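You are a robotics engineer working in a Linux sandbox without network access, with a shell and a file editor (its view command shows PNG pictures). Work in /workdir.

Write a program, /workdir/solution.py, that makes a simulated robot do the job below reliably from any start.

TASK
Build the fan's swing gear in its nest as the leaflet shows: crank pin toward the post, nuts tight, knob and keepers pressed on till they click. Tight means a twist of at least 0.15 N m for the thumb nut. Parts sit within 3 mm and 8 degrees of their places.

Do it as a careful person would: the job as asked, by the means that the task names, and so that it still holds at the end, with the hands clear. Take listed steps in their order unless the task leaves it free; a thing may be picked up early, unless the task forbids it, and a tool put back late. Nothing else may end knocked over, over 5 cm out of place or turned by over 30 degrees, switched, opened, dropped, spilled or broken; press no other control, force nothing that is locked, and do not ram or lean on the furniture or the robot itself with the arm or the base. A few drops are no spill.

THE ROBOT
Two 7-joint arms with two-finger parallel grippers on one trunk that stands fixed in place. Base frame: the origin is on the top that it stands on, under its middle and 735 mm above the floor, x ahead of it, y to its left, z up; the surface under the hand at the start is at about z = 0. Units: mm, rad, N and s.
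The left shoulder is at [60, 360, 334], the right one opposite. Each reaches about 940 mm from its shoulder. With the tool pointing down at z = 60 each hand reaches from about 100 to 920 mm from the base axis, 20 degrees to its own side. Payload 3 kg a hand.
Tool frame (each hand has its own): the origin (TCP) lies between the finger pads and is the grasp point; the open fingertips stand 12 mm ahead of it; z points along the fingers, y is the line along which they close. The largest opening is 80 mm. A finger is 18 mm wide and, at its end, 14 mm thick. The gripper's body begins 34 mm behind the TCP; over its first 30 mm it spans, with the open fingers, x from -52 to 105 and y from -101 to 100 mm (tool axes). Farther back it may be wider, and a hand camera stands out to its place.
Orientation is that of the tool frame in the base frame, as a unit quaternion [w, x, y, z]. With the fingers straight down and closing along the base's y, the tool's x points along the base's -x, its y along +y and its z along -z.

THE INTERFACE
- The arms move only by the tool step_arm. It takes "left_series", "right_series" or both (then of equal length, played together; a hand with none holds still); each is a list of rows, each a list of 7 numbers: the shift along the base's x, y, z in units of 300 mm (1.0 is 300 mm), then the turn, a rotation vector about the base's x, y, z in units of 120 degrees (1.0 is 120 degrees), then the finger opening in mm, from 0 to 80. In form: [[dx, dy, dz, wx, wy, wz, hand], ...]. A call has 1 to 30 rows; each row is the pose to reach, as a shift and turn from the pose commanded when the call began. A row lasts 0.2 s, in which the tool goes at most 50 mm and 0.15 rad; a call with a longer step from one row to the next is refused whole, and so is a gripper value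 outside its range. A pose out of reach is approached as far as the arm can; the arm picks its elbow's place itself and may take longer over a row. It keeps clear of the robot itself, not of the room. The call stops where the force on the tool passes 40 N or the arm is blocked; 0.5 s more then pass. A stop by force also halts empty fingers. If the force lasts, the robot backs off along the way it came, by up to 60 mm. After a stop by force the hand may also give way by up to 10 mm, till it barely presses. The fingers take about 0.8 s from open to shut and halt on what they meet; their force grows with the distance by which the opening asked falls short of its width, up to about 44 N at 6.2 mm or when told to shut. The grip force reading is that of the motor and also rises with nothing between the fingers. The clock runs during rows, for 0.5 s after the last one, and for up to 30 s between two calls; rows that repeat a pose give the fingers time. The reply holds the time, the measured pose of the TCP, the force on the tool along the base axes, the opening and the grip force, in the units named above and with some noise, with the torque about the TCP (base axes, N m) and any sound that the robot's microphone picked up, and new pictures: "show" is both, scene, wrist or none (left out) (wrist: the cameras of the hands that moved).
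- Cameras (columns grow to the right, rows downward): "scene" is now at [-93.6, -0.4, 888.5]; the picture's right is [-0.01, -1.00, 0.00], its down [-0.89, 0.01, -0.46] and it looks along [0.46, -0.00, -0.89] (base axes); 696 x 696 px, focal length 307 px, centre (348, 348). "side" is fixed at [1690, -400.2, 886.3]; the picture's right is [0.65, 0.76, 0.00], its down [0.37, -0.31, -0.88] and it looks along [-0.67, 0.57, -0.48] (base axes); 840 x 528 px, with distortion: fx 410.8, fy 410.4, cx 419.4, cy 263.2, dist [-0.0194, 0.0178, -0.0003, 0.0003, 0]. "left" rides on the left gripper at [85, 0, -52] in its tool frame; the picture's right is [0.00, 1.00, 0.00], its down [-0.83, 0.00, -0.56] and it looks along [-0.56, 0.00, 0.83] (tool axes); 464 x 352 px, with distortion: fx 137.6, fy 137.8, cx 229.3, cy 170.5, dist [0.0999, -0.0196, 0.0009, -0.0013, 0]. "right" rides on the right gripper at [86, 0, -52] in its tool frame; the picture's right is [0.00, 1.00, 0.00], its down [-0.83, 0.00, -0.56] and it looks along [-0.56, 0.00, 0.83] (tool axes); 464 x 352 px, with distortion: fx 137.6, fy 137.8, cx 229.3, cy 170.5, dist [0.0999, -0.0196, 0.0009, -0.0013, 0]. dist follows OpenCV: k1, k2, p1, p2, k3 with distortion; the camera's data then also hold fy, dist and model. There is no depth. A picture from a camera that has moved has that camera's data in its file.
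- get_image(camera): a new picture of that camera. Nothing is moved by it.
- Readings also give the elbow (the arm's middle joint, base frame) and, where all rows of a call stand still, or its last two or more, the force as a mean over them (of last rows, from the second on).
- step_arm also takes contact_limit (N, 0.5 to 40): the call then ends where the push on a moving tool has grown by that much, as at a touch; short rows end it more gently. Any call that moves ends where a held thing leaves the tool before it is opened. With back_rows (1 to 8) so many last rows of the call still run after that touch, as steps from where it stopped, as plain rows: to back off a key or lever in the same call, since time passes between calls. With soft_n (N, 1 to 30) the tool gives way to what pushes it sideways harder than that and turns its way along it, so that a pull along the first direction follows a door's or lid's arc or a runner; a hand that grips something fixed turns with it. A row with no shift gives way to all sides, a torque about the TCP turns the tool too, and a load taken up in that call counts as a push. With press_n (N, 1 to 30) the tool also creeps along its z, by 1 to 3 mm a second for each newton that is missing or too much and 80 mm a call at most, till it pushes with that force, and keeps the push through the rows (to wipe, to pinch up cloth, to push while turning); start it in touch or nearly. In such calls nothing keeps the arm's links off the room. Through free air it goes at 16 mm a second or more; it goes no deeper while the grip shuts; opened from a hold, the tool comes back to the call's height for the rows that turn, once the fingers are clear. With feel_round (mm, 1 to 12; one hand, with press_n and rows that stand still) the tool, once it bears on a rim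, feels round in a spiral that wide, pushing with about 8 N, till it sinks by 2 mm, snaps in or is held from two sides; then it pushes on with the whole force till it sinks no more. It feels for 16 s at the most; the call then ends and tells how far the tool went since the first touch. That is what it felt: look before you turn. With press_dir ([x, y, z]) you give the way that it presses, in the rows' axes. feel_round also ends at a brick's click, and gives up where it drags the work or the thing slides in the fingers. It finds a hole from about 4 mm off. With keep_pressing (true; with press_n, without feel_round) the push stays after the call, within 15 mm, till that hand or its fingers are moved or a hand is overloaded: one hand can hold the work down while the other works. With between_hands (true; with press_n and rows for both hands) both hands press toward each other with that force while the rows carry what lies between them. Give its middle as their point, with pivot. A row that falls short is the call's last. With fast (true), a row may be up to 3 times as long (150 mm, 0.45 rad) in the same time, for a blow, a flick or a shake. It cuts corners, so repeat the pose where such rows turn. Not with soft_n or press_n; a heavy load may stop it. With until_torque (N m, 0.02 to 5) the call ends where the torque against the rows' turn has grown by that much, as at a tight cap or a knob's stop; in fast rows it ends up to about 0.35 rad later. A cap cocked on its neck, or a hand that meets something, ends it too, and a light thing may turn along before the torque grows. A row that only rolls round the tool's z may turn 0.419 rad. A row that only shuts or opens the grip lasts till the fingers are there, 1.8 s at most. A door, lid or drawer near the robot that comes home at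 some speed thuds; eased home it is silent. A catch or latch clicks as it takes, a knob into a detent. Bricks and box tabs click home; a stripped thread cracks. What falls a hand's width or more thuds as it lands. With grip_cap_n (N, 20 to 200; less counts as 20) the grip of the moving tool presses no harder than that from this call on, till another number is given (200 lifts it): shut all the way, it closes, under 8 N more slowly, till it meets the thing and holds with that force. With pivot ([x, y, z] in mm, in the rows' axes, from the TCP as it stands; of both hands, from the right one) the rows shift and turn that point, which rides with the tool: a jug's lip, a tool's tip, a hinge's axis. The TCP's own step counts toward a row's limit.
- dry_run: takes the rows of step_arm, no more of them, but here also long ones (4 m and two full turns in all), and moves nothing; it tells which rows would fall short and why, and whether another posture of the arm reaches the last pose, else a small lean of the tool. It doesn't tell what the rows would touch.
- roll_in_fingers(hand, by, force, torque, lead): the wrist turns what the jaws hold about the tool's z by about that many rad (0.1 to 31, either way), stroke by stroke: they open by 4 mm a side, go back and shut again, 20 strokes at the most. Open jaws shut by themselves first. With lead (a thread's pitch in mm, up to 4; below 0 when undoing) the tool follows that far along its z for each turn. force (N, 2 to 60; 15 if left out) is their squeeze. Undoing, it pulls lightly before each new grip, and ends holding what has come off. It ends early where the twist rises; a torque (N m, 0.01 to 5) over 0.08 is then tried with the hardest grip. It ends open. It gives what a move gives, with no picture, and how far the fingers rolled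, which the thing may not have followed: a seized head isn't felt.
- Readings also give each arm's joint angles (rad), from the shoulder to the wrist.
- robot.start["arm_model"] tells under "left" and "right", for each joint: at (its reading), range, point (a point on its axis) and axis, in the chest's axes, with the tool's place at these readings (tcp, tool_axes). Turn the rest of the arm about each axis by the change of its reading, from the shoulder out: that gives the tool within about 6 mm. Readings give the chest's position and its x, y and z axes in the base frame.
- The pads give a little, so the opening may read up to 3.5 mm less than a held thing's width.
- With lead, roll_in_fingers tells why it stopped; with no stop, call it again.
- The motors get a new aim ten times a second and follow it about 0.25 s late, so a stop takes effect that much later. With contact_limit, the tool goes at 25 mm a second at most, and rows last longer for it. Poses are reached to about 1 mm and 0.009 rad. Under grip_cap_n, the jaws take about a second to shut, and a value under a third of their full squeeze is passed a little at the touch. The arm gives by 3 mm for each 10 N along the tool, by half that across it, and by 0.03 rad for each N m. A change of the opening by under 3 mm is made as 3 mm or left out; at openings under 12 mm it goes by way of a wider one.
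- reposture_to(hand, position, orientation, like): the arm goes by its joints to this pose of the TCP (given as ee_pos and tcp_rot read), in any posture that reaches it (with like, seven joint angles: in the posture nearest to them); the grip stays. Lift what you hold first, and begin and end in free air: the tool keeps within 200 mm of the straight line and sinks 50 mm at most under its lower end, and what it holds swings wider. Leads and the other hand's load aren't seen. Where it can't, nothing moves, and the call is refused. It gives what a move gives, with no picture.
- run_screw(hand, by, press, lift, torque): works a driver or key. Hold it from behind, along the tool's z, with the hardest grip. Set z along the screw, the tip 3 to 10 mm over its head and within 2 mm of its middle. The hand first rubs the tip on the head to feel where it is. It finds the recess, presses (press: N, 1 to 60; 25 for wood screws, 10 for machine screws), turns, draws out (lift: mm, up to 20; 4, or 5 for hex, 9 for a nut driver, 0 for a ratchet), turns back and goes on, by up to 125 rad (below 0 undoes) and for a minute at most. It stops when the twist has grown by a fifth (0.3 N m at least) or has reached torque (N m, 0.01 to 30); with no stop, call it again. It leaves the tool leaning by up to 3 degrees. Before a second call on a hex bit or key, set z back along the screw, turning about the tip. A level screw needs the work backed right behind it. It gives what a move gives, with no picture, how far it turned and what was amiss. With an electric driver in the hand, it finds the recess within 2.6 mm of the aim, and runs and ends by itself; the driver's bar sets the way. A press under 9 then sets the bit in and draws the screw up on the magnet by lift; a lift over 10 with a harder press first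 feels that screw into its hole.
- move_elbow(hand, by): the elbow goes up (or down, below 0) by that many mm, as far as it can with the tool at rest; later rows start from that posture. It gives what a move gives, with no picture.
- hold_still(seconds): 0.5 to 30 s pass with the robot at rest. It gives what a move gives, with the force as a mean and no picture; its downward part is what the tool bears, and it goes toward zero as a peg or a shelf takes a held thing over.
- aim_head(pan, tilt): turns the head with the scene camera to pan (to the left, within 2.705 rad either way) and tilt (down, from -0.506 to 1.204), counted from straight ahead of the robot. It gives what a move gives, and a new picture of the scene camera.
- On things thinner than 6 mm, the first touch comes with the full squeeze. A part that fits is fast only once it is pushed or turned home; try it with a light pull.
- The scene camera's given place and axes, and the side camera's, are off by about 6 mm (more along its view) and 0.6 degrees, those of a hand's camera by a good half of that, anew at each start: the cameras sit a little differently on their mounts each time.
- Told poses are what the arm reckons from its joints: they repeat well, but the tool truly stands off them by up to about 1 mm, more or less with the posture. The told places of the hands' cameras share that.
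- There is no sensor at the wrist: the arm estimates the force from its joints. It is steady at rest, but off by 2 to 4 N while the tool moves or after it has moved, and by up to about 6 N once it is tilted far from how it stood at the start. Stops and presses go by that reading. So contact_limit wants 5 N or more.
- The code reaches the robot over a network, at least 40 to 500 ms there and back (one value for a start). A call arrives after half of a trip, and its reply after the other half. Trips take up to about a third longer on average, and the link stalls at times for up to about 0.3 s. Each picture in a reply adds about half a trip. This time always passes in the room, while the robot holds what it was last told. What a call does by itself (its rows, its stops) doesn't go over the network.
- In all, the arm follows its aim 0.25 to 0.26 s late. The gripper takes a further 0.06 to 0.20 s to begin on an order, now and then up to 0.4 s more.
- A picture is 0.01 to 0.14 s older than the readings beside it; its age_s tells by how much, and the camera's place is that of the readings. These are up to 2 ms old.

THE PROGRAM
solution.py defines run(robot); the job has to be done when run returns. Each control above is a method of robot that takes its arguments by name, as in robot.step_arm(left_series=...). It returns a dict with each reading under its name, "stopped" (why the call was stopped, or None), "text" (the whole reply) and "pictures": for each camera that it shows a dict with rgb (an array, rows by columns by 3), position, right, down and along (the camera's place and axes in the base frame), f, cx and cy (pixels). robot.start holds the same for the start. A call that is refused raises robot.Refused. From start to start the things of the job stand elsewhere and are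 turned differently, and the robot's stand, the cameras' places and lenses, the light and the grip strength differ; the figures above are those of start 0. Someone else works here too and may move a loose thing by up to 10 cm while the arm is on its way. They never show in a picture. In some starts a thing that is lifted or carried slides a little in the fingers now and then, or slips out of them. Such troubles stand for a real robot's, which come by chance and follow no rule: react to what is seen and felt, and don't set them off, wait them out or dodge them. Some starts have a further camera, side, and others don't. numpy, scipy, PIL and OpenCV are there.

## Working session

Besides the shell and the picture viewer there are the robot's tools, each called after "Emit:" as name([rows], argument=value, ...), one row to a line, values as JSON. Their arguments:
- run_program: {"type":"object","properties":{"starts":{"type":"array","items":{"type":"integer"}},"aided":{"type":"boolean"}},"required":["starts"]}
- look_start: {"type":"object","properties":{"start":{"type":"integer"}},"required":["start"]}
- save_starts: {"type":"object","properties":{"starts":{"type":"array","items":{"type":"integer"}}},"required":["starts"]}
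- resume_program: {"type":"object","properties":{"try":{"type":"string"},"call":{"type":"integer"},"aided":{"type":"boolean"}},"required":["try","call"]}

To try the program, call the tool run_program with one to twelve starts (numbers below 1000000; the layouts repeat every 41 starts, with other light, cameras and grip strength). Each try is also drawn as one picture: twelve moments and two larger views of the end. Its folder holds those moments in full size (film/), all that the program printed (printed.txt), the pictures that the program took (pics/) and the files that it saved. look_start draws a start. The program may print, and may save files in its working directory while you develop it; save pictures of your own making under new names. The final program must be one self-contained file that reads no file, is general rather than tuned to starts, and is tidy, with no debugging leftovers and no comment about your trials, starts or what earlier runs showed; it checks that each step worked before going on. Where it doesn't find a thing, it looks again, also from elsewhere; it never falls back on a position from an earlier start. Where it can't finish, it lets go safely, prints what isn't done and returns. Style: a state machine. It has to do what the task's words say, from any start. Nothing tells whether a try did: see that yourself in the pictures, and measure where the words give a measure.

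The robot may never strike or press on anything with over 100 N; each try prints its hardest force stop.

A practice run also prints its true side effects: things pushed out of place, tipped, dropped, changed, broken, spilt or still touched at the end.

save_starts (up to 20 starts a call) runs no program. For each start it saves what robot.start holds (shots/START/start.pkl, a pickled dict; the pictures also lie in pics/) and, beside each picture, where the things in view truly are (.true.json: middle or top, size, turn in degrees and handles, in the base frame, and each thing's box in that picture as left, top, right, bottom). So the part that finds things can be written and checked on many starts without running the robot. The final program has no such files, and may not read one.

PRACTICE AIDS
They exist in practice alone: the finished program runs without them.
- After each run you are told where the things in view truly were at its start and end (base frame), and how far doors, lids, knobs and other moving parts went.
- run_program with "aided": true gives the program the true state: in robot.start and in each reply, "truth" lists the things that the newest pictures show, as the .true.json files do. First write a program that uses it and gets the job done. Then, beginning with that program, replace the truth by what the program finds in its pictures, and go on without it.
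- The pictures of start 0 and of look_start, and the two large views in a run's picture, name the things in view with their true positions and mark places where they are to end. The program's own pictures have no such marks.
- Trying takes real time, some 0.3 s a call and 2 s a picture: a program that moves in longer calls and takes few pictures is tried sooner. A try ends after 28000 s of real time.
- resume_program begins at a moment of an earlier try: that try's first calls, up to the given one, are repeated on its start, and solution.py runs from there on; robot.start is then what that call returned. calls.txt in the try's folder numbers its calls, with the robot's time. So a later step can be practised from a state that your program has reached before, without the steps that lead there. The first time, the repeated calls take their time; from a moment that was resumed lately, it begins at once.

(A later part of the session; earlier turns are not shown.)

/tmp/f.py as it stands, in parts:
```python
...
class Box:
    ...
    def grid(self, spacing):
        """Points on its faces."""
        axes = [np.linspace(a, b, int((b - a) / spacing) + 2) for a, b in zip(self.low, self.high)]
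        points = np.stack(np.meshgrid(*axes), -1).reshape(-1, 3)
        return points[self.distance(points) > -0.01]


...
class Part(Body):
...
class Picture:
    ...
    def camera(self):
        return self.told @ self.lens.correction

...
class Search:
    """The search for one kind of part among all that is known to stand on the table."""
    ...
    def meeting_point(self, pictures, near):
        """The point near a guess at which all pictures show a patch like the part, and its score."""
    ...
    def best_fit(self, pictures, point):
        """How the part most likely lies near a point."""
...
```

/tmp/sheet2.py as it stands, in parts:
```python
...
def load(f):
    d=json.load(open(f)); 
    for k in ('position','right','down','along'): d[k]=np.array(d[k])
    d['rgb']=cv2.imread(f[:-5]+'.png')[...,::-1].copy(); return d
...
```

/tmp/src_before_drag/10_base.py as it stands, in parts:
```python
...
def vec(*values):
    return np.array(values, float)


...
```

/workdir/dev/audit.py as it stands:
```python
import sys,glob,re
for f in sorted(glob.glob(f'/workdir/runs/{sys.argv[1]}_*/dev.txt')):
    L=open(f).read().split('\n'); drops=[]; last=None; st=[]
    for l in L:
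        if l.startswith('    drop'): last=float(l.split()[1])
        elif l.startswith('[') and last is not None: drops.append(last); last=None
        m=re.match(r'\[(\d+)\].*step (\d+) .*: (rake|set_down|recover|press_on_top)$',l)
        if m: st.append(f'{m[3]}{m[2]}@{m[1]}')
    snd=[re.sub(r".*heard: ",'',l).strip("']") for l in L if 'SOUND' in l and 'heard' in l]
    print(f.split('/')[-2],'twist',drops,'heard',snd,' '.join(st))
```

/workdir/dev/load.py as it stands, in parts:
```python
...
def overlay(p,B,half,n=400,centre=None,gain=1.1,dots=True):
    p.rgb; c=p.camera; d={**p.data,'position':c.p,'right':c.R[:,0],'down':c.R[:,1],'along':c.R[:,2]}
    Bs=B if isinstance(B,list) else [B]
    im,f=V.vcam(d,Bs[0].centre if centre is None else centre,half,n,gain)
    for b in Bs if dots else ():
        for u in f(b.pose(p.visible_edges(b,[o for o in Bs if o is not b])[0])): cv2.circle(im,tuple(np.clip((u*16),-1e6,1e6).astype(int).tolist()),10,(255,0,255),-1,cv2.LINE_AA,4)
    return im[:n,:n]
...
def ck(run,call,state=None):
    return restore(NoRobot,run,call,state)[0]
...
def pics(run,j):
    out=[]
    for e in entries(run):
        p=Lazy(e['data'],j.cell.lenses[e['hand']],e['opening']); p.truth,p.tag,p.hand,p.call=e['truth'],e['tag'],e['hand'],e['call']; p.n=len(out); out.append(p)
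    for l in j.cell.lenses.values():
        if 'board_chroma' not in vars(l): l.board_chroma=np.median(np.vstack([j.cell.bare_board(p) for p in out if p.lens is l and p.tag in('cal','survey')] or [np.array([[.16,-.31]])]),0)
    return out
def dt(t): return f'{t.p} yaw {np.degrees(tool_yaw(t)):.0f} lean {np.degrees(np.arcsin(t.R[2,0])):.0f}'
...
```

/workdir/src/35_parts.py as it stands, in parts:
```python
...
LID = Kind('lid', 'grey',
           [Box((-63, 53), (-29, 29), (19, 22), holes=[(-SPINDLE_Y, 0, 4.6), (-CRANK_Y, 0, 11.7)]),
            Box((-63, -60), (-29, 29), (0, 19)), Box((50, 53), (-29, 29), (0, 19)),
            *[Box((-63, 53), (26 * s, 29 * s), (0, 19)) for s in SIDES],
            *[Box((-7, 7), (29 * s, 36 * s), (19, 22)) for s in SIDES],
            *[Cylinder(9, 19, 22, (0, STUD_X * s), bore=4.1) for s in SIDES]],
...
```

```bash
cd /workdir; python3 dev/audit.py 041; grep -n 'step 7 ' -A400 runs/041_start423/dev.txt | cut -c1-220 | sed -n 1,190p
```

```text
041_start419 twist [0.23, 0.24] heard ['snap', 'snap', 'snap'] set_down9@409 set_down11@513 press_on_top13@623
041_start420 twist [0.19, 0.21] heard ['snap', 'snap', 'snap'] set_down11@523 set_down11@550
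041_start421 twist [0.19, 0.29] heard ['snap', 'snap', 'snap'] recover6@318
041_start422 twist [0.22, 0.21] heard ['snap', 'snap', 'snap'] recover9@411 press_on_top13@615
041_start423 twist [] heard [] recover7@336 recover7@447 recover7@972
041_start424 twist [0.24, 0.29] heard ['snap', 'snap', 'snap'] recover9@406 press_on_top12@542 press_on_top13@592
041_start425 twist [0.2, 0.2] heard ['snap', 'snap', 'snap'] recover2@199 set_down9@440 set_down9@465 set_down13@623 press_on_top13@671
041_start426 twist [0.14, 0.23, 0.41] heard ['snap', 'snap', 'snap'] recover2@214 recover5@303 recover8@484
041_start427 twist [0.25, 0.36] heard ["thud', 'stopped (left hand): the held thing left the tool; the commanded pose is now the measured one", 'snap', 'snap', 'snap'] recover3@229 recover6@322 recover7@374 recover9@454 set_down9@480
041_start437 twist [0.23, 0.3] heard ['snap', 'snap', 'snap'] set_down8@363 set_down9@434 rake11@520 rake11@540 set_down11@571
207:[326] t=637 cpu=71 pic=80 step 7 lid: choose
208-  plan 1.17 True risk 0.4 right [ 491.02 -254.4    31.03] yaw -88 lean 0 -> [360.62  72.92  57.03] yaw 90 lean 0
209:[326] t=637 cpu=72 pic=80 step 7 lid: approach
210-  near [ 1.06 -1.35  0.29] [0.   0.   0.22] 0.84 [ 491.36 -237.76   23.32] []
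211:[331] t=651 cpu=72 pic=81 step 7 lid: grip
212-  width 57.8 [ 1.7  1.3 -0.4] [ 0.23 -0.16 -0.12]
213-  in hand TRUE []
214:[334] t=654 cpu=72 pic=82 step 7 lid: carry
215-   SOUND 336 ['stopped (right hand): the held thing left the tool; the commanded pose is now the measured one']
216-  TROUBLE 7 the right arm was stopped: stopped (right hand): the held thing left the tool; the commanded pose is now the measured one
217:[336] t=660 cpu=72 pic=82 step 7 lid: recover
218:[338] t=662 cpu=72 pic=82 step 7 lid: survey
219-  sighting lid [414.01 129.31  17.03] 0.24
220-  inspect lid [423.57  62.36  17.03] 0.03
221-  sighting lid [306.01  15.31  17.03] 0.17
222-  inspect lid [395.28 -10.19  17.03] 0.06
223-  sighting lid [311.07 562.33  17.03] 0.15
224-  inspect lid [285.56 473.06   5.03] 0.0
225-  sighting lid [ 546.35 -258.59   17.03] 0.15
226-  inspect lid [ 498.52 -328.74    5.03] 0.0
227-  sighting lid [531.07 356.33  17.03] 0.13
228-  inspect lid [489.62 400.97   5.03] 0.02
229-  sighting lid [182.11 277.72  17.03] 0.19
230-  inspect lid [239.5  325.54   5.03] 0.0
231-  sighting lid [ 76.11 171.72  17.03] 0.16
232-  inspect lid [143.07 235.49   5.03] 0.02
233-  sighting lid [429.85  38.2   17.03] 0.25
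234-  inspect lid [404.34  -0.06  17.03] 0.12
235-  inspect lid [385.21  19.07  80.03] 0.09
236-  sighting lid [ 255.99 -605.26   17.03] 0.21
237-  inspect lid [  61.5  -799.75    5.03] 0.0
238:[420] t=831 cpu=94 pic=111 step 7 lid: verify
239-  near seat [ 0.7  -2.72 -1.42] [-0.99 -0.14  0.46] 0.23 TRUE []
240-    tint 0.84 False
241-  near seat [0.59 0.18 0.25] [-0.71 -1.06  0.78] 0.23 TRUE []
242-    tint 0.81 False
243-Step 8: the lid is not in its seat
244:[428] t=851 cpu=100 pic=114 step 7 lid: survey
245-  sighting lid [443.75   2.5   17.03] 0.4
246-  inspect lid [411.87  28.01  17.03] 0.06
247-  TROUBLE 7 the right arm did not get through: out of reach
248:[447] t=884 cpu=103 pic=121 step 7 lid: recover
249:[448] t=885 cpu=103 pic=121 step 7 lid: survey
250-  sighting lid [440.73  28.86  17.03] 0.41
251-  inspect lid [412.03  76.69  17.03] 0.08
252-  sighting lid [529.18 356.19  17.03] 0.14
253-  inspect lid [490.92 400.83   5.03] 0.02
254-  sighting lid [ 550.15 -246.99   17.03] 0.13
255-  inspect lid [ 502.32 -173.65    5.03] 0.01
256-  sighting lid [415.18 510.19  17.03] 0.13
257-  inspect lid [389.67 446.42   5.03] 0.01
258-  sighting lid [ 72.05 168.9   17.03] 0.2
259-  inspect lid [142.2  229.48   5.03] 0.02
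260-  sighting lid [151.18 275.43  17.03] 0.16
261-  inspect lid [202.19 358.33   5.03] 0.0
262-  sighting lid [ 234.35 -409.59   17.03] 0.16
263-  inspect lid [ 199.28 -320.31    5.03] 0.02
264:[519] t=1023 cpu=122 pic=147 step 7 lid: verify
265-  near seat [0.85 0.45 0.1 ] [-0.11 -1.29  0.51] 0.23 TRUE []
266-    tint 0.82 False
267-  near seat [0.79 0.03 0.33] [-0.75 -0.58  0.55] 0.27 TRUE []
268-    tint 0.8 False
269-Step 8: the lid is not in its seat
270:[526] t=1042 cpu=128 pic=150 step 7 lid: survey
271-  sighting lid [444.02   0.19  17.03] 0.36
272-  inspect lid [412.14  25.69  17.03] 0.05
273-  sighting lid [448.02 132.19  17.03] 0.25
274-  inspect lid [483.09 192.77  17.03] 0.01
275-  sighting pull knob [442.02 -13.81  17.03] 0.17
276-  inspect pull knob [463.68  -2.26  17.03] 0.02
277-  sighting lid [439.95  31.2   17.03] 0.27
278-  inspect lid [411.26  75.84  17.03] 0.08
279-  sighting lid [ 547.55 -258.8    17.03] 0.16
280-  inspect lid [ 486.97 -255.61    5.03] 0.01
281-  sighting lid [ 220.61 -279.62   17.03] 0.12
282-  inspect lid [ 223.8  -289.18   17.03] 0.05
283-  sighting thumb nut [ 202.13 -146.54   17.03] 0.6
284-  inspect thumb nut [ 205.07 -150.96    5.03] 0.64
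285-  inspect thumb nut [ 199.18 -145.07   12.03] 0.44
286-  fit thumb nut [ 202.07 -146.62   19.17] [0. 0. 1.] 0 [1.39 0.75 0.8 ] []
287-  sighting thumb nut [ 190.61 -243.62   17.03] 0.35
288-  inspect thumb nut [ 178.83 -231.84    5.03] 0.51
289-  inspect thumb nut [ 178.83 -231.84    5.03] 0.61
290-  fit thumb nut [ 176.88 -230.06    7.34] [0. 0. 1.] 96 [1.62 0.86 0.77] []
291-  sighting keeper [ 389.55 -376.8    17.03] 0.66
292-  inspect keeper [ 389.55 -375.51    5.03] 0.68
293-  inspect keeper [ 389.55 -375.51   12.03] 0.61
294-    end 1 0.96 1.07
295-    end 1 0.66 1.01
296-  fit keeper [ 389.88 -375.97    6.08] [0. 0. 1.] 0 [1.48 0.76 0.53] []
297-  inspect keeper [ 390.84 -376.8     5.03] 0.6
298-    end -1 0.96 1.06
299-    end -1 0.66 1.01
300-    end -1 0.74 0.97
301-  fit keeper [ 390.62 -376.87    5.21] [-0.  0.  1.] 0 [1.41 0.72 0.36] []
302-  sighting keeper [ 387.55 -302.8    17.03] 0.66
303-  inspect keeper [ 387.55 -302.8    17.03] 0.6
304-  inspect keeper [ 387.55 -304.09   17.03] 0.6
305-    end 1 0.97 0.99
306-    end 1 0.7 1.01
307-  fit keeper [ 387.33 -304.2    16.36] [0. 0. 1.] 0 [1.94 0.84 0.9 ] []
308-  inspect keeper [ 387.55 -304.09   17.03] 0.6
309-    end 1 0.97 1.01
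310-    end 1 0.7 1.02
311-    end 1 0.7 1.0
312-  fit keeper [ 387.43 -304.38   16.76] [0. 0. 1.] 0 [1.98 0.85 0.86] []
313-  sighting pull knob [ 218.61 -287.62   17.03] 0.61
314-  inspect pull knob [ 227.28 -291.95   17.03] 0.57
315-  inspect pull knob [ 224.39 -293.39   24.03] 0.56
316-    end 1 0.97 1.0
317-    end 1 0.64 1.01
318-  fit pull knob [ 225.17 -292.64   20.86] [0. 0. 1.] 0 [1.89 0.81 0.85] []
319-  inspect pull knob [ 224.39 -293.39   24.03] 0.57
320-    end 1 0.97 1.0
321-    end 1 0.64 1.01
322-    end 1 0.69 1.0
323-  fit pull knob [ 225.22 -292.69   20.8 ] [0. 0. 1.] 0 [1.92 0.8  0.86] []
324-  sighting lid [ 78.64 167.81  17.03] 0.18
325-  inspect lid [145.6  231.58   5.03] 0.01
326-  sighting lid [438.27 534.25  17.03] 0.15
327-  inspect lid [396.82 457.73   5.03] 0.0
328-  sighting lid [184.64 275.81  17.03] 0.13
329-  inspect lid [210.15 361.9    5.03] 0.01
330:[669] t=1323 cpu=169 pic=191 step 7 lid: verify
331-  near seat [ 3.47 -3.1  -2.05] [-2.12  1.86  0.44] 0.24 TRUE []
332-    tint 0.81 False
333-  near seat [ 0.83 -1.37  0.15] [-2.27  0.05 -0.44] 0.19 TRUE []
334-    tint 0.81 False
335-Step 8: the lid is not in its seat
336:[677] t=1348 cpu=174 pic=194 step 7 lid: survey
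337-  sighting lid [442.24 -38.37  17.03] 0.43
338-  inspect lid [346.59  -6.49  17.03] 0.0
339-  sighting lid [444.24  97.63  17.03] 0.29
340-  inspect lid [415.55  68.94  17.03] 0.04
341-  sighting pull knob [478.24 -88.37  17.03] 0.3
342-  inspect pull knob [462.36 -88.37  17.03] 0.02
343-  sighting pull knob [428.24 -70.37  17.03] 0.23
344-  inspect pull knob [458.57 -76.14  17.03] 0.01
345-  sighting pull knob [486.24 -30.37  17.03] 0.17
346-  inspect pull knob [471.8   -2.93  17.03] 0.02
347-  sighting lid [306.74 570.77  17.03] 0.14
348-  inspect lid [281.23 478.3    5.03] 0.0
349-  sighting lid [ 547.65 -253.6    17.03] 0.14
350-  inspect lid [ 541.28 -148.38    5.03] 0.0
351-  sighting lid [434.55  43.71  17.03] 0.14
352-  inspect lid [402.66  -0.92  17.03] 0.1
353-  sighting thumb nut [ 201.52 -146.83   17.03] 0.6
354-  inspect thumb nut [ 204.46 -151.24    5.03] 0.63
355-  inspect thumb nut [ 200.04 -145.35   12.03] 0.43
356-  fit thumb nut [ 201.99 -146.67   19.39] [0. 0. 1.] 0 [1.44 0.76 0.85] []
357-  sighting thumb nut [ 190.5  -243.48   17.03] 0.36
358-  inspect thumb nut [ 178.72 -231.7     5.03] 0.51
359-  inspect thumb nut [ 178.72 -231.7     5.03] 0.61
360-  fit thumb nut [ 176.72 -230.12    7.61] [0. 0. 1.] 61 [1.59 0.85 0.78] []
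361-  sighting keeper [ 387.65 -377.6    17.03] 0.67
362-  inspect keeper [ 388.94 -375.02    5.03] 0.66
363-  inspect keeper [ 388.94 -375.02   12.03] 0.6
364-    end 1 0.96 1.08
365-    end 1 0.67 1.0
366-  fit keeper [ 389.84 -376.38    5.66] [0. 0. 1.] 0 [1.49 0.74 0.82] []
367-  inspect keeper [ 391.52 -377.6     5.03] 0.61
368-    end 1 0.96 1.08
369-    end 1 0.67 1.01
370-    end 1 0.74 1.0
371-  fit keeper [ 389.99 -376.33    5.38] [0. 0. 1.] 0 [1.34 0.69 0.65] []
372-  sighting keeper [ 387.65 -301.6    17.03] 0.65
373-  inspect keeper [ 387.65 -302.89   17.03] 0.59
374-  inspect keeper [ 387.65 -302.89   17.03] 0.59
375-    end 1 0.97 1.0
376-    end 1 0.7 1.02
377-  fit keeper [ 387.34 -304.19   16.59] [0. 0. 1.] 0 [1.98 0.84 0.89] []
378-  inspect keeper [ 387.65 -304.18   17.03] 0.59
379-    end 1 0.97 1.02
380-    end 1 0.7 1.02
381-    end 1 0.69 1.01
382-  fit keeper [ 387.47 -304.29   16.83] [0. 0. 1.] 0 [1.98 0.84 0.85] []
383-  sighting pull knob [ 218.5  -287.48   17.03] 0.62
384-  inspect pull knob [ 227.17 -291.81   17.03] 0.57
385-  inspect pull knob [ 224.28 -293.26   24.03] 0.56
386-    end 1 0.96 1.01
387-    end 1 0.63 1.0
388-  fit pull knob [ 225.08 -292.22   20.89] [0. 0. 1.] 0 [1.84 0.79 0.68] []
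389-  inspect pull knob [ 224.28 -293.26   24.03] 0.57
390-    end 1 0.96 1.0
391-    end 1 0.64 0.99
392-    end 1 0.69 1.0
393-  fit pull knob [ 225.44 -292.78   20.65] [0. 0. 1.] 0 [1.89 0.79 0.77] []
394-  sighting lid [179.03  28.33  17.03] 0.18
395-  inspect lid [261.92  69.78   5.03] 0.0
396-  sighting lid [ 214.46 -403.4    17.03] 0.15
```

View /workdir/runs/041_start423/film.png

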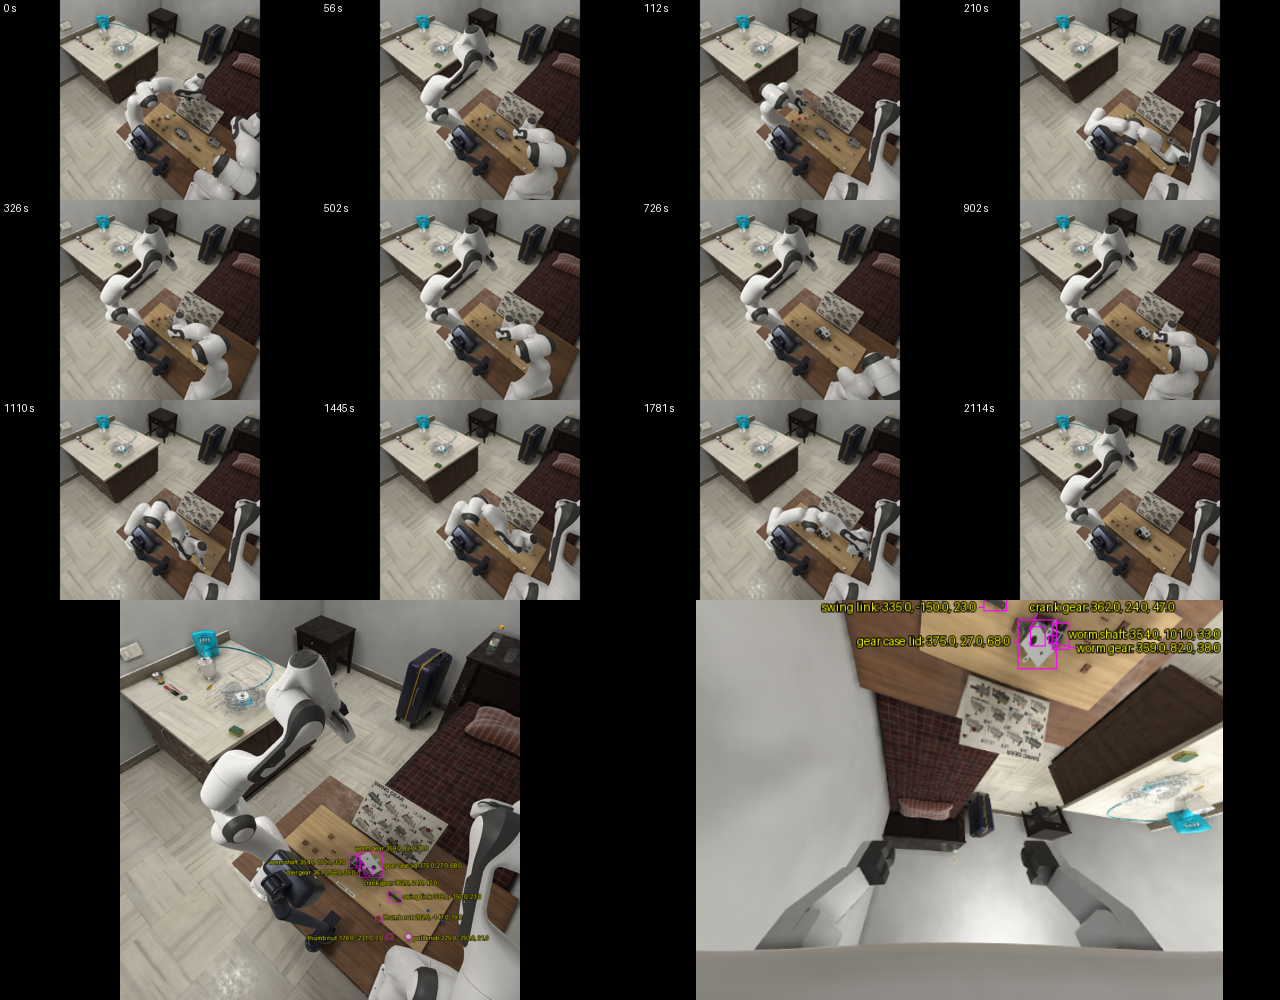

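```bash
cd /workdir && cat > /tmp/l1.py <<'E'
exec(open('/workdir/dev/load.py').read())
j=ck('041_start423',338,'survey'); P=pics('041_start423',j)
ims=[]
for n in (82,83,84,111,112,113,114,115):
    p=P[n]; print(n,p.tag,p.hand,p.camera.p,dt(p.tool))
    ims.append(overlay(p,j.cell.case,110,400,centre=vec(365,35,55),dots=False,gain=1.2))
cv2.imwrite('/tmp/o.png',V.grid(ims,4))
T=pickle.load(open('/workdir/runs/041_start423/trace.pkl','rb'))
for t in T:
    if 334<t[0]<=339: print(t[0],t[1],{k:(np.round(v,2) if k!='right_series' else len(v)) for k,v in t[2].items() if k not in('hand','show')}, t[3]['right_ee_pos'],t[3]['right_grip_width'],t[3].get('stopped'),t[3]['time_s'])
E
python3 /tmp/l1.py; cat src/40_arm.py
```

```text
82 7 survey right [386.01 -44.69 170.79] [385.54  37.56 117.91] yaw 90 lean 0
83 7 survey right [396.25 110.6  188.09] [454.26 168.91 135.21] yaw 45 lean 0
84 7 survey right [287.55  -4.5  187.81] [345.87  54.01 135.5 ] yaw 45 lean -0
111 7 verify right [341.95  35.9  219.59] [400.19  94.07 166.83] yaw 45 lean 0
112 7 verify right [481.14  55.81 173.9 ] [383.46  55.45 178.19] yaw -180 lean -35
113 7 verify right [391.38 171.25 172.92] [366.55  76.81 177.88] yaw -105 lean -35
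114 7 survey right [291.75  -9.5  170.2 ] [349.9   49.02 117.71] yaw 45 lean -0
115 7 survey right [425.75 -16.59 187.3 ] [483.77  41.97 134.73] yaw 45 lean 0
335 step_arm {'right_series': 4} [491.9, -255.3, 118.9] 57.8 None 656.2
336 reposture_to {'position': array([360.49,  72.73, 119.02]), 'orientation': array([ 0.  , -0.71,  0.71, -0.  ]), 'like': array([ 0.97,  0.29, -0.01,  2.31,  0.  ,  0.54, -0.61])} [386.3, 43.4, 120.9] 0.0 stopped (right hand): the held thing left the tool; the commanded pose is now the measured one 659.9
337 step_arm {'right_series': 1} [386.3, 43.5, 120.7] 64.4 None 661.4
338 step_arm {'right_series': 1} [386.3, 43.5, 120.7] 72.4 None 662.5
339 reposture_to {'position': array([385.04,  38.27, 117.56]), 'orientation': array([ 0.  ,  0.71, -0.71,  0.  ]), 'like': array([ 0.9 ,  0.27, -0.01,  2.35,  0.  ,  0.52, -0.69])} [385.1, 38.1, 118.2] 72.4 None 664.1


# ---------------------------------------------------------------- moving the arms

REST = vec(0.1, -0.35, 0, 2.05, 0, 1.45, 0)
WITHDRAWN = vec(0.3, -0.55, 0, 1.4, 0, 1.9, 0)
# The robot keeps its arms out of these spheres round its mast and the backs of its two feet.
KEEP_OUT = np.vstack([np.linspace((0, 0, 0), (-110, 0, 900), 19), (10, 0, 40), (0, 360, 73), (0, -360, 73)])
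KEEP_OUT_RADII = np.r_[np.full(19, 44.0), 70.0, 103.0, 103.0]
FOOT_RADIUS, FOOT_HEIGHT = 104.0, 165.0
OWN_GAP, OTHER_GAP, LEAST_ROOM = 30.0, 51.0, -6.0
ROOM_GAPS = np.where(np.arange(len(RADII)) < HAND_FROM, 24.0, 12.0)
SAFE_HEIGHT, LOW_HEIGHT = 100.0, 30.0


def foot_gap(spheres, radii):
    outside = np.hypot(spheres[..., 0] - SHOULDER[0], np.abs(spheres[..., 1]) + SHOULDER[1]) - FOOT_RADIUS
    return (np.hypot(np.maximum(outside, 0), np.maximum(spheres[..., 2] - FOOT_HEIGHT, 0)) - radii).min(-1)


class Arm:
    """One arm: straight moves, changes of posture, and what room it has for them."""

    def __init__(self, cell, hand):
        self.cell, self.robot, self.hand = cell, cell.robot, hand
        self.aim = self.tool
        self.opening = 80.0
        self.load = np.zeros((0, 3))

    def reading(self, name):
        return self.cell.reply[f'{self.hand}_{name}']

    @property
    def tool(self):
        w, x, y, z = self.reading('tcp_rot')
        return Pose(self.reading('ee_pos'), Rotation.from_quat([x, y, z, w]).as_matrix())

    @property
    def q(self):
        return vec(*self.reading('joint angles'))

    @property
    def width(self):
        return self.reading('grip_width')

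    @property  #DEV
    def force(self):  #DEV
        return vec(*self.reading('ft_force'))  #DEV
  #DEV
    @property
    def twist(self):
        return self.reading('moment')[2]

    @property
    def other(self):
        return self.cell.arms[OTHER[self.hand]]

    # -- room

    def room(self, q, other_q=None):
        """What is left, in mm, beyond the gaps to be kept from the robot, the wall and the leaflet."""
        q = np.atleast_2d(q)
        spheres = arm_spheres(self.hand, q)
        far, far_radii = spheres[:, WRIST_FROM:], RADII[WRIST_FROM:]
        moving, radii = spheres[:, ELBOW_FROM - 8:], RADII[ELBOW_FROM - 8:]
        other = arm_spheres(OTHER[self.hand], self.other.q if other_q is None else other_q)
        gaps = [sphere_gap(spheres[:, :ELBOW_FROM], RADII[:ELBOW_FROM], far, far_radii) - OWN_GAP,
                sphere_gap(moving, radii, other, RADII) - OTHER_GAP,
                sphere_gap(moving, radii, KEEP_OUT, KEEP_OUT_RADII), foot_gap(far, far_radii),
                (self.cell.surroundings(moving) - radii - ROOM_GAPS[ELBOW_FROM - 8:]).min(1),
                (spheres[:, ELBOW_FROM:HAND_FROM, 2] - RADII[ELBOW_FROM:HAND_FROM]).min(1) - 60]
        return np.min(gaps, 0)

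    def room_alone(self, q):
        return self.room(q, WITHDRAWN)

    def awkwardness(self, q, room):
        """Low for postures with the elbow up, far from joint ends, obstacles and a stretched arm."""
        q = np.atleast_2d(q)
        margins = np.minimum(q - JOINT_LOW, JOINT_HIGH - q)
        sideways = np.abs(link_frames(q)['upper'][1][:, 2, 1])
        upper_roll, fore_roll, hand_roll = np.abs(q[:, 2::2] + (0, 0, 0.8)).T
        twisted = 0.25 * (upper_roll + fore_roll) + 1.5 * (fore_roll > 1.5) + 0.05 * hand_roll
        cramped = 3 * np.maximum(1 - margins / 0.25, 0).sum(1) + 2 * np.maximum(1 - room / 25, 0)
        return 3 * sideways + twisted + cramped + 3 * np.maximum(1.1 - q[:, 3], 0)

    def outward(self, tool):
        return unit((tool.p - SHOULDER * MIRROR[self.hand]) * (1, 1, 0))

    def way_up(self, q, tool, rise):
        """The tool poses that lead up from a posture, and the posture at their end; None if there is no way.

        Close to its own foot the arm has to swerve outward, or set the hand upright, once it is above the low parts.
        """
        swerves = [[tool.raised(LOW_HEIGHT), Pose(tool.p + UP * rise + self.outward(tool) * by, R)]
                   for R, by in product((tool.R, tool_pose(tool.p, tool_yaw(tool)).R), (35, 70))]
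        least_room = min(self.room_alone(q)[0] - 2, -4)
        for way in [[tool.raised(rise)]] + (swerves if rise > LOW_HEIGHT else []):
            path = [q]
            for pose in way:
                path = None if path is None else follow(self.hand, path[-1], pose)
                if path is not None and (joint_margin(path).min() < 0.015 or self.room_alone(path).min() < least_room):
                    path = None
            if path is not None:
                return way, path[-1]
        return None

    def posture_for(self, tool, rise=0.0):
        """The handiest way to come down to a pose from `rise` above it: (cost, posture up there), or None."""
        q = postures(self.hand, tool, 0.08)
        q = q[(joint_margin(q) > 0.04) & (q[:, 3] > 0.65) & (np.abs(q[:, 2]) < 1.7)]
        if not len(q):
            return None
        room = self.room_alone(q)
        cost = self.awkwardness(q, room) + 0.12 * np.linalg.norm(q - self.q, axis=1)
        cost += np.select([room > 0, room > LEAST_ROOM], [0, 9 - room], np.inf)
        found = self.way_up(q[cost.argmin()], tool, rise) if np.isfinite(cost.min()) else None
        return found and (max(cost.min() - 0.6, 0) + 0.5 * (len(found[0]) - 1), found[1])

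    # -- straight moves

    def rows(self, goal, step, hold, opening):
        shift, turn = goal.p - self.aim.p, rot_log(goal.R @ self.aim.R.T)
        count = int(np.clip(np.ceil(max(np.linalg.norm(shift) / step, np.linalg.norm(turn) / 0.12)), 1, 30 - hold))
        parts = np.minimum(np.arange(1, count + hold + 1) / count, 1)
        return [[*(shift * s / 300).tolist(), *(turn * s / np.radians(120)).tolist(), float(opening)] for s in parts]

    def play(self, rows, goal, **options):
        reply = self.cell.note(self.robot.step_arm(**{f'{self.hand}_series': rows}, **options))
        arrived = not reply['stopped'] and 'out of reach' not in reply['text']
        self.aim = goal if arrived and 'press_n' not in options else self.tool
        return arrived

    def move(self, goal, step=25.0, hold=0, opening=None, **options):
        """Moves straight to a pose. Returns whether the arm got there without a stop."""
        if opening is not None:
            self.opening = float(np.clip(opening, 0, 80))
        return self.play(self.rows(goal, step, hold, self.opening), goal, **options)

    def go(self, goal, step=25.0, slack=8.0, **options):
        """A straight move through free air."""
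        self.move(goal, step, **options)
        if self.cell.reply['stopped'] or np.linalg.norm(self.aim.p - goal.p) > slack:
            raise Trouble(f'the {self.hand} arm did not get through: {self.cell.reply["stopped"] or "out of reach"}')

    def set_opening(self, opening):
        self.move(self.aim, opening=opening)

    def turn(self, angle, about, **options):
        """Turns the tool round an upright line, anticlockwise from above."""
        pieces = int(abs(angle) / 1.5) + 1
        for _ in range(pieces):
            if not self.move(self.aim.turned(rot_z(angle / pieces), about), hold=2, **options):
                break

    def wind_back(self, stroke, about):
        """Turns the wrist back far enough for a clockwise stroke."""
        middle = (JOINT_LOW[6] + JOINT_HIGH[6]) / 2
        self.turn(max(stroke / 2 - (middle - self.q[6]) * MIRROR[self.hand][1], 0), about)

    def press(self, force, rows, **options):
        self.move(self.aim, hold=rows, press_n=force, press_dir=[0, 0, -1], **options)

    def roll(self, angle, torque, lead):
        """Turns what the fingers hold along a thread. Returns the angle, and whether the twist rose to the torque."""
        reply = self.cell.note(self.robot.roll_in_fingers(hand=self.hand, by=angle, force=20, torque=torque, lead=lead))
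        self.aim, self.opening = self.tool, self.width
        return reply.get('fingers rolled', 0), 'twist' in (reply['stopped'] or '')

    # -- changes of posture

    def outline(self, q):
        """Points round the hand and what it holds, for one or many postures."""
        p, R = forward(self.hand, q)
        points = np.vstack([self.load, hand_corners(self.opening)])
        return p[..., None, :] + points @ np.swapaxes(R, -1, -2)

    def lowest(self, q):
        return self.outline(q)[..., 2].min(-1)

    def is_free(self, q):
        return q[3] > 0.7 and joint_margin(q) > 0.05 and self.lowest(q) >= SAFE_HEIGHT and self.room(q)[0] >= 0

    def swing_is_free(self, a, b):
        """Whether the joints can run evenly from a to b with the hand and its load above the parts."""
        path = np.linspace(a, b, int(np.abs(b - a).max() / 0.06) + 3)
        p = forward(self.hand, path)[0]
        if np.linalg.norm(np.cross(p - p[0], unit(p[-1] - p[0])), axis=1).max() > 180:
            return False
        low = self.lowest(path)
        if p[:, 2].min() < p[[0, -1], 2].min() - 35 or low.min() < min(SAFE_HEIGHT, low[0], low[-1]) - 6:
            return False
        room = self.room(path)
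        return room.min() >= min(0, room[0], room[-1]) - 3

    def route(self, goal):
        """A chain of free swings to a posture, with as small a detour as can be found."""
        if self.swing_is_free(self.q, goal):
            return [goal]
        random = np.random.default_rng(0)
        for size in np.linspace(0.1, 0.8, 150):
            q = self.q + (goal - self.q) * random.uniform(0.25, 0.75)
            q = q + size * ((REST - q) * random.random(7) + random.normal(0, 0.15, 7))
            if self.is_free(q) and self.swing_is_free(self.q, q) and self.swing_is_free(q, goal):
                return [q, goal]
        return self.long_route(goal, random)

    def long_route(self, goal, random):
        """A chain of free swings, found by growing a random tree from each end."""
        trees = [[[self.q]], [[goal]]]
        for attempt in range(3000):
            own, other = trees[attempt % 2], trees[1 - attempt % 2]
            chain = own[random.integers(len(own))]
            toward = REST if random.random() < 0.6 else other[random.integers(len(other))][-1]
            q = chain[-1] + (toward - chain[-1]) * random.random() * (random.random(7) < 0.7)
            q = np.clip(q + random.normal(0, random.choice([0.05, 0.2, 0.5]), 7), JOINT_LOW + 0.1, JOINT_HIGH - 0.1)
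            if self.is_free(q) and self.swing_is_free(chain[-1], q):
                own.append(chain + [q])
                match = min(other, key=lambda branch: np.linalg.norm(branch[-1] - q))
                if self.swing_is_free(q, match[-1]):
                    whole = own[-1] + match[::-1]
                    return self.shortened(whole[::-1] if attempt % 2 else whole)
        raise Trouble(f'no way for the {self.hand} arm')

    def shortened(self, chain):
        stops, at = [], 0
        while at < len(chain) - 1:
            at = next((i for i in range(len(chain) - 1, at + 1, -1) if self.swing_is_free(chain[at], chain[i])), at + 1)
            stops.append(chain[at])
        return stops

    def swing_straight(self, q):
        """One even run of the joints. Where room is scarce the robot takes it only in pieces or as a straight move."""
        p, R = forward(self.hand, q)
        x, y, z, w = Rotation.from_matrix(R).as_quat().tolist()
        try:
            reply = self.cell.note(self.robot.reposture_to(
                hand=self.hand, position=p.tolist(), orientation=[w, x, y, z], like=q.tolist()))
        except self.robot.Refused:
            if np.abs(q - self.q).max() < 0.4 and np.linalg.norm(p - self.tool.p) < 130:
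                return self.go(Pose(p, R))
            self.swing_straight((self.q + q) / 2)
            return self.swing_straight(q)
        self.aim = self.tool if reply['stopped'] else Pose(p, R)
        if reply['stopped']:
            raise Trouble(f'the {self.hand} arm was stopped: {reply["stopped"]}')

    def swing(self, goal, slack=0.03):
        """Goes by the joints to a posture."""
        if np.abs(goal - self.q).max() > slack:
            for q in self.route(goal):
                self.swing_straight(q)

    def rise(self):
        """Lifts the hand and what it holds above everything on the table."""
        missing = SAFE_HEIGHT - self.lowest(self.q)
        if missing > 3:
            top, found = self.aim.raised(missing), self.way_up(self.q, self.aim, missing)
            for pose in found[0] if found else [top]:
                self.go(pose, slack=np.inf)
            if top.p[2] - self.aim.p[2] > 8:
                self.go(top.shifted(70 * self.outward(top)), slack=20)

    def come_down(self, tool, above, **options):
        """Goes from the safe height to some way above a pose."""
        if np.linalg.norm((tool.p - self.aim.p)[:2]) > 15 and above < LOW_HEIGHT:
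            self.go(tool.raised(LOW_HEIGHT), **options)
        self.go(tool.raised(above), 15, hold=1, **options)

    def withdraw(self):
        self.rise()
        self.swing(WITHDRAWN, 0.15)

    def travel(self, goal):
        """Goes to a posture over the table, after the other arm has made way."""
        self.other.withdraw()
        self.rise()
        self.swing(goal)
```

View /tmp/o.png

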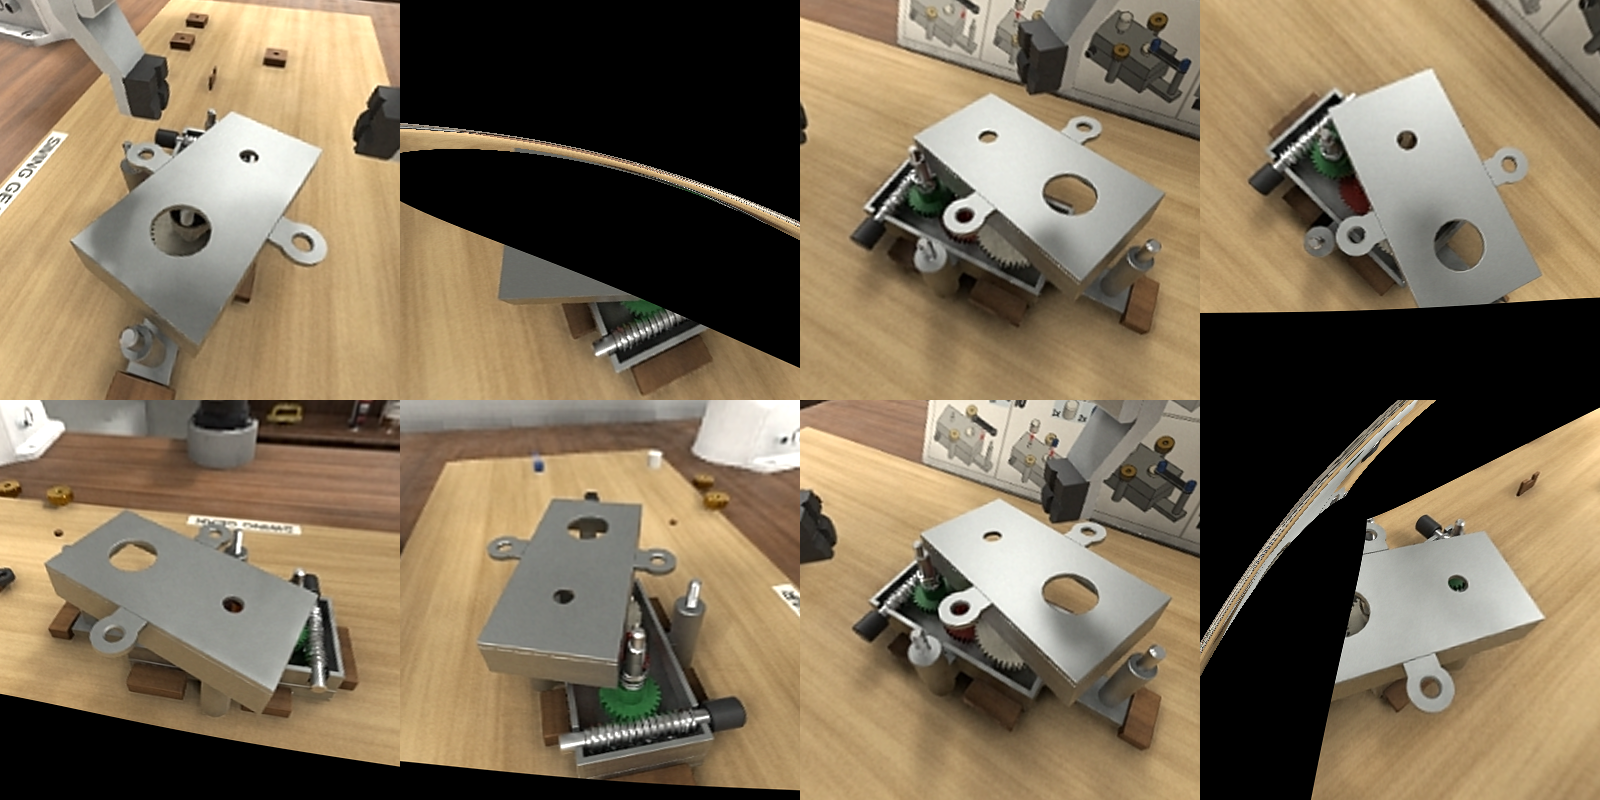

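```bash
cd /workdir && sed -n 140,240p src/50_vision.py; cat dev/run_drop.py; cat > /tmp/l2.py <<'E'
exec(open('/workdir/dev/load.py').read())
j=ck('041_start423',338,'survey'); P=pics('041_start423',j)
S=Search(j.cell,LID)
for ns in ((111,112),(111,112,113),(84,112)):
    Q=[P[n] for n in ns]
    t=time.time(); print(S.meeting_point(Q[-2:],vec(360,50,40)))
    for pt in (vec(360,50,60),):
        f=S.best_fit(Q,pt); print(ns,Part(LID,f.pose).centre,f.pose.axis,np.degrees(f.pose.yaw),np.round([f.score,f.contrast,f.support],2),time.time()-t)
E
python3 /tmp/l2.py
```

```text
        """For eight directions, how clearly an edge runs that way at or next to each pixel."""
        smooth = cv2.GaussianBlur(self.rgb, (0, 0), 0.6)
        du, dv = (cv2.Sobel(smooth, cv2.CV_32F, *order, ksize=1) for order in ((1, 0), (0, 1)))
        across = [contrast(dv * np.cos(a) - du * np.sin(a)) for a in np.arange(8) * np.pi / 8]
        maps = [np.clip((across[i] - across[(i + 4) % 8] - 3) / 12, 0, 1).astype(np.float32) for i in range(8)]
        return np.array([(cv2.GaussianBlur(m, (0, 0), 0.8) - 0.3) * self.usable for m in maps])

    def edge_scores(self, points, tangents, shifts):
        """How well model edges, given in the base frame, meet the picture's edges for each shift."""
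        scores = []
        for some in np.array_split(shifts, len(shifts) * len(points) // 300000 + 1):
            pixels = self.project(points + some[:, None])
            along = self.project(points + 0.5 * tangents + some[:, None]) - pixels
            direction = np.round(np.arctan2(along[..., 1], along[..., 0]) * 8 / np.pi).astype(int) % 8
            scores.append(self.edge_maps[(direction, *self.indices(pixels))].sum(1))
        return np.concatenate(scores)

    def edge_match(self, body, shifts, others=(), every=1):
        points, tangents = self.visible_edges(body, others)
        return self.edge_scores(body.pose(points[::every]), tangents[::every] @ body.pose.R.T, shifts)

    def find_edges(self, pixels, normals, reach):
        """How far along its normal each pixel is from an edge, and how distinct that edge is."""
        steps = np.arange(-reach - 1.5, reach + 1.6, 0.5)
        line = pixels[:, None] + steps[:, None] * normals[:, None]
        sideways = normals[:, None, ::-1] * (1, -1)
        profile = np.mean([self.sample(line + s * sideways) for s in (-1, 0, 1)], 0)
        strength = contrast(profile[:, 2:] - profile[:, :-2])
        left, middle, right = strength[:, :-2], strength[:, 1:-1], strength[:, 2:]
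        steps = steps[2:-2]
        score = np.where((middle >= left) & (middle > right), middle, 0) * np.exp(-0.7 * (steps / reach) ** 2)
        rows, best = np.arange(len(pixels)), score.argmax(1)
        left, middle, right = left[rows, best], middle[rows, best], right[rows, best]
        offset = steps[best] + 0.25 * np.clip((left - right) / np.minimum(left + right - 2 * middle, -1e-6), -1, 1)
        return offset, np.where(score[rows, best] > 0, np.clip((middle - 4) / 10, 0, 1), 0)


def contrast(slope):
    """The size of a colour difference, with changes of hue counted more than those of brightness."""
    hue = slope - slope.mean(-1, keepdims=True)
    return np.sqrt((slope ** 2).mean(-1) + 3 * (hue ** 2).mean(-1))


def lattice(x, y, z, step):
    """Shifts up to x, y and z either way."""
    axes = [np.arange(-(size // step), size // step + 1) * step for size in (x, y, z)]
    return np.stack(np.meshgrid(*axes), -1).reshape(-1, 3).astype(float)


def normals_of(pixels_of, points, tangents):
    along = unit(pixels_of(points + 0.2 * tangents) - pixels_of(points - 0.2 * tangents))
    return along[:, ::-1] * (1, -1)


def fit_edges(views, spread, reaches=(5, 3.5, 2.5, 1.5, 1.5)):
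    """Fits parameters, starting from zero, so that model edges lie on the pictures' edges.

    A view is (picture, points, tangents, place): place(x) is the model's pose in the camera's frame.
    spread is how far each parameter is expected to be off. Returns the parameters and the share of the
    model's edges that was found in the pictures.
    """
    spread = np.asarray(spread, float)
    free = np.flatnonzero(spread > 0)
    x, support = np.zeros(len(spread)), 0.0
    views = [view for view in views if len(view[1])]
    for reach in reaches if views else ():
        slopes, offsets, weights = [], [], []
        for picture, points, tangents, place in views:
            pose = place(x)
            pixels = picture.pixels(pose(points))
            normals = normals_of(lambda p: picture.pixels(pose(p)), points, tangents)
            offset, weight = picture.find_edges(pixels, normals, reach)
            moved = [picture.pixels(place(x + 1e-3 * spread * (np.arange(len(x)) == i))(points)) for i in free]
            slopes.append((((np.array(moved) - pixels) * normals).sum(-1) / 1e-3).T)
            offsets.append(offset)
            weights.append(weight)
        slopes, offsets, weights = np.vstack(slopes), np.concatenate(offsets), np.concatenate(weights)
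        step = np.zeros(len(free))
        for scale in (1.0, 0.6, 0.35, 0.35):
            trust = weights / (1 + ((offsets - slopes @ step) / (scale * reach)) ** 2) ** 2
            step = np.linalg.solve(slopes.T @ (trust[:, None] * slopes) + np.eye(len(free)),
                                   slopes.T @ (trust * offsets) - x[free] / spread[free])
        x[free] += step * spread[free]
        support = float(np.mean(weights * (np.abs(offsets - slopes @ step) < 0.9)))
    return x, support


def fit_body(body, pictures, spread, others=(), axes=np.eye(3), reaches=(4, 3, 2, 1.5, 1.5)):
    """The pose at which a body best meets the pictures' edges, and the share of its edges found there.

    spread gives how far it may be shifted along, and turned about, the given axes.
    """
    def moved(x):
        return body.pose.turned(rot_vec(axes @ x[3:]), body.centre).shifted(axes @ x[:3])

    views = [(picture, *picture.visible_edges(body, others), lambda x, to=picture.camera.inv(): to @ moved(x))
             for picture in pictures]
    x, support = fit_edges(views, spread, reaches)
    return moved(x), support
def drop_test(robot,DROP,last,lean=60):
    rng=np.random.default_rng(int(abs(robot.start['left_ee_pos'][0]*10)+abs(robot.start['right_ee_pos'][1]*1000)))
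    done=set(); plain=Job.carry
    def carry(s):
        if s.step in DROP and s.step not in done and s.plan.to_seat:
            done.add(s.step); c=s.cell; a=s.arm; c.arms[OTHER[a.hand]].withdraw(); a.rise()
            for i in range(60):
                f=rng.uniform(0.1,0.8); p=s.part.centre*(1-f)+s.seat.p*f+rng.normal(0,15,3); p[2]=0
                if min(b.distance(p+UP*z) for b in c.things() for z in (15,40))<18 and i<40: continue
                t=tool_pose(p,tool_yaw(a.aim),np.arcsin(a.aim.R[2,0])+rad(rng.choice([lean,-lean*0.7] if s.kind.tilt==0 else [10,-10])))
                t=t.raised(SAFE_HEIGHT-t(np.vstack([a.load,hand_corners(80)]))[:,2].min())
                r=a.posture_for(t)
                if r: break
            a.swing(r[1]); dev('  DROP',s.kind.name,dt(t)); a.set_opening(min(s.plan.grip.width+25,80)); a.set_opening(0); a.opening=0
            raise Trouble('dropped on purpose')
        return plain(s)
    Job.carry=carry
    def start():
        j=Job(Counted(robot)); return j,j.find_case,lambda j,n: j.step>last
    practise(start)
def fall_test(robot,steps):
    """drops each part, and goes on to the next once a plan to the seat is found"""
    todo=list(steps); plain=Job.approach; dropped=set(); carry=None
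    def nxt(s,word):
        dev('  RESULT',s.kind.name,word,s.setbacks); todo.pop(0); s.setbacks=0; s.shunned=[]; s.part=s.last_seen=None
        if not todo: return s.finish
        s.step=todo[0]; return s.choose
    def approach(s):
        if s.step not in steps: s.step=todo[0]; return s.choose
        if s.setbacks and s.step in dropped and s.plan.to_seat: return nxt(s,'ok')
        if s.plan.to_seat: dropped.add(s.step)
        return plain(s)
    def give_up(s):
        s.setbacks=0; s.held=None; s.arm.load=np.zeros((0,3)); s.arm.set_opening(60); s.arm.rise(); return nxt(s,'FAILED')
    Job.approach=approach; Job.give_up=give_up
    global DEV_SETBACKS; DEV_SETBACKS=6
    drop_test(robot,set(steps),99)
(np.float32(0.107236415), array([375.94,  21.3 ,  80.03]))
(111, 112) [389.22  25.05  85.38] [ 0.87 -0.28  0.41] -91.47084733911147 [0.38 0.34 0.38] 6.073993444442749
(np.float32(0.14983086), array([353.62,   8.55,  73.03]))
(111, 112, 113) [376.    28.35  68.92] [0. 0. 1.] -110.53478178290139 [0.58 0.28 0.59] 8.261162042617798
(np.float32(0.12801026), array([366.38,  18.12,  80.03]))
(84, 112) [376.01  27.22  68.53] [0.04 0.1  0.99] -110.56561052180385 [0.86 0.37 0.84] 5.628985643386841
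```

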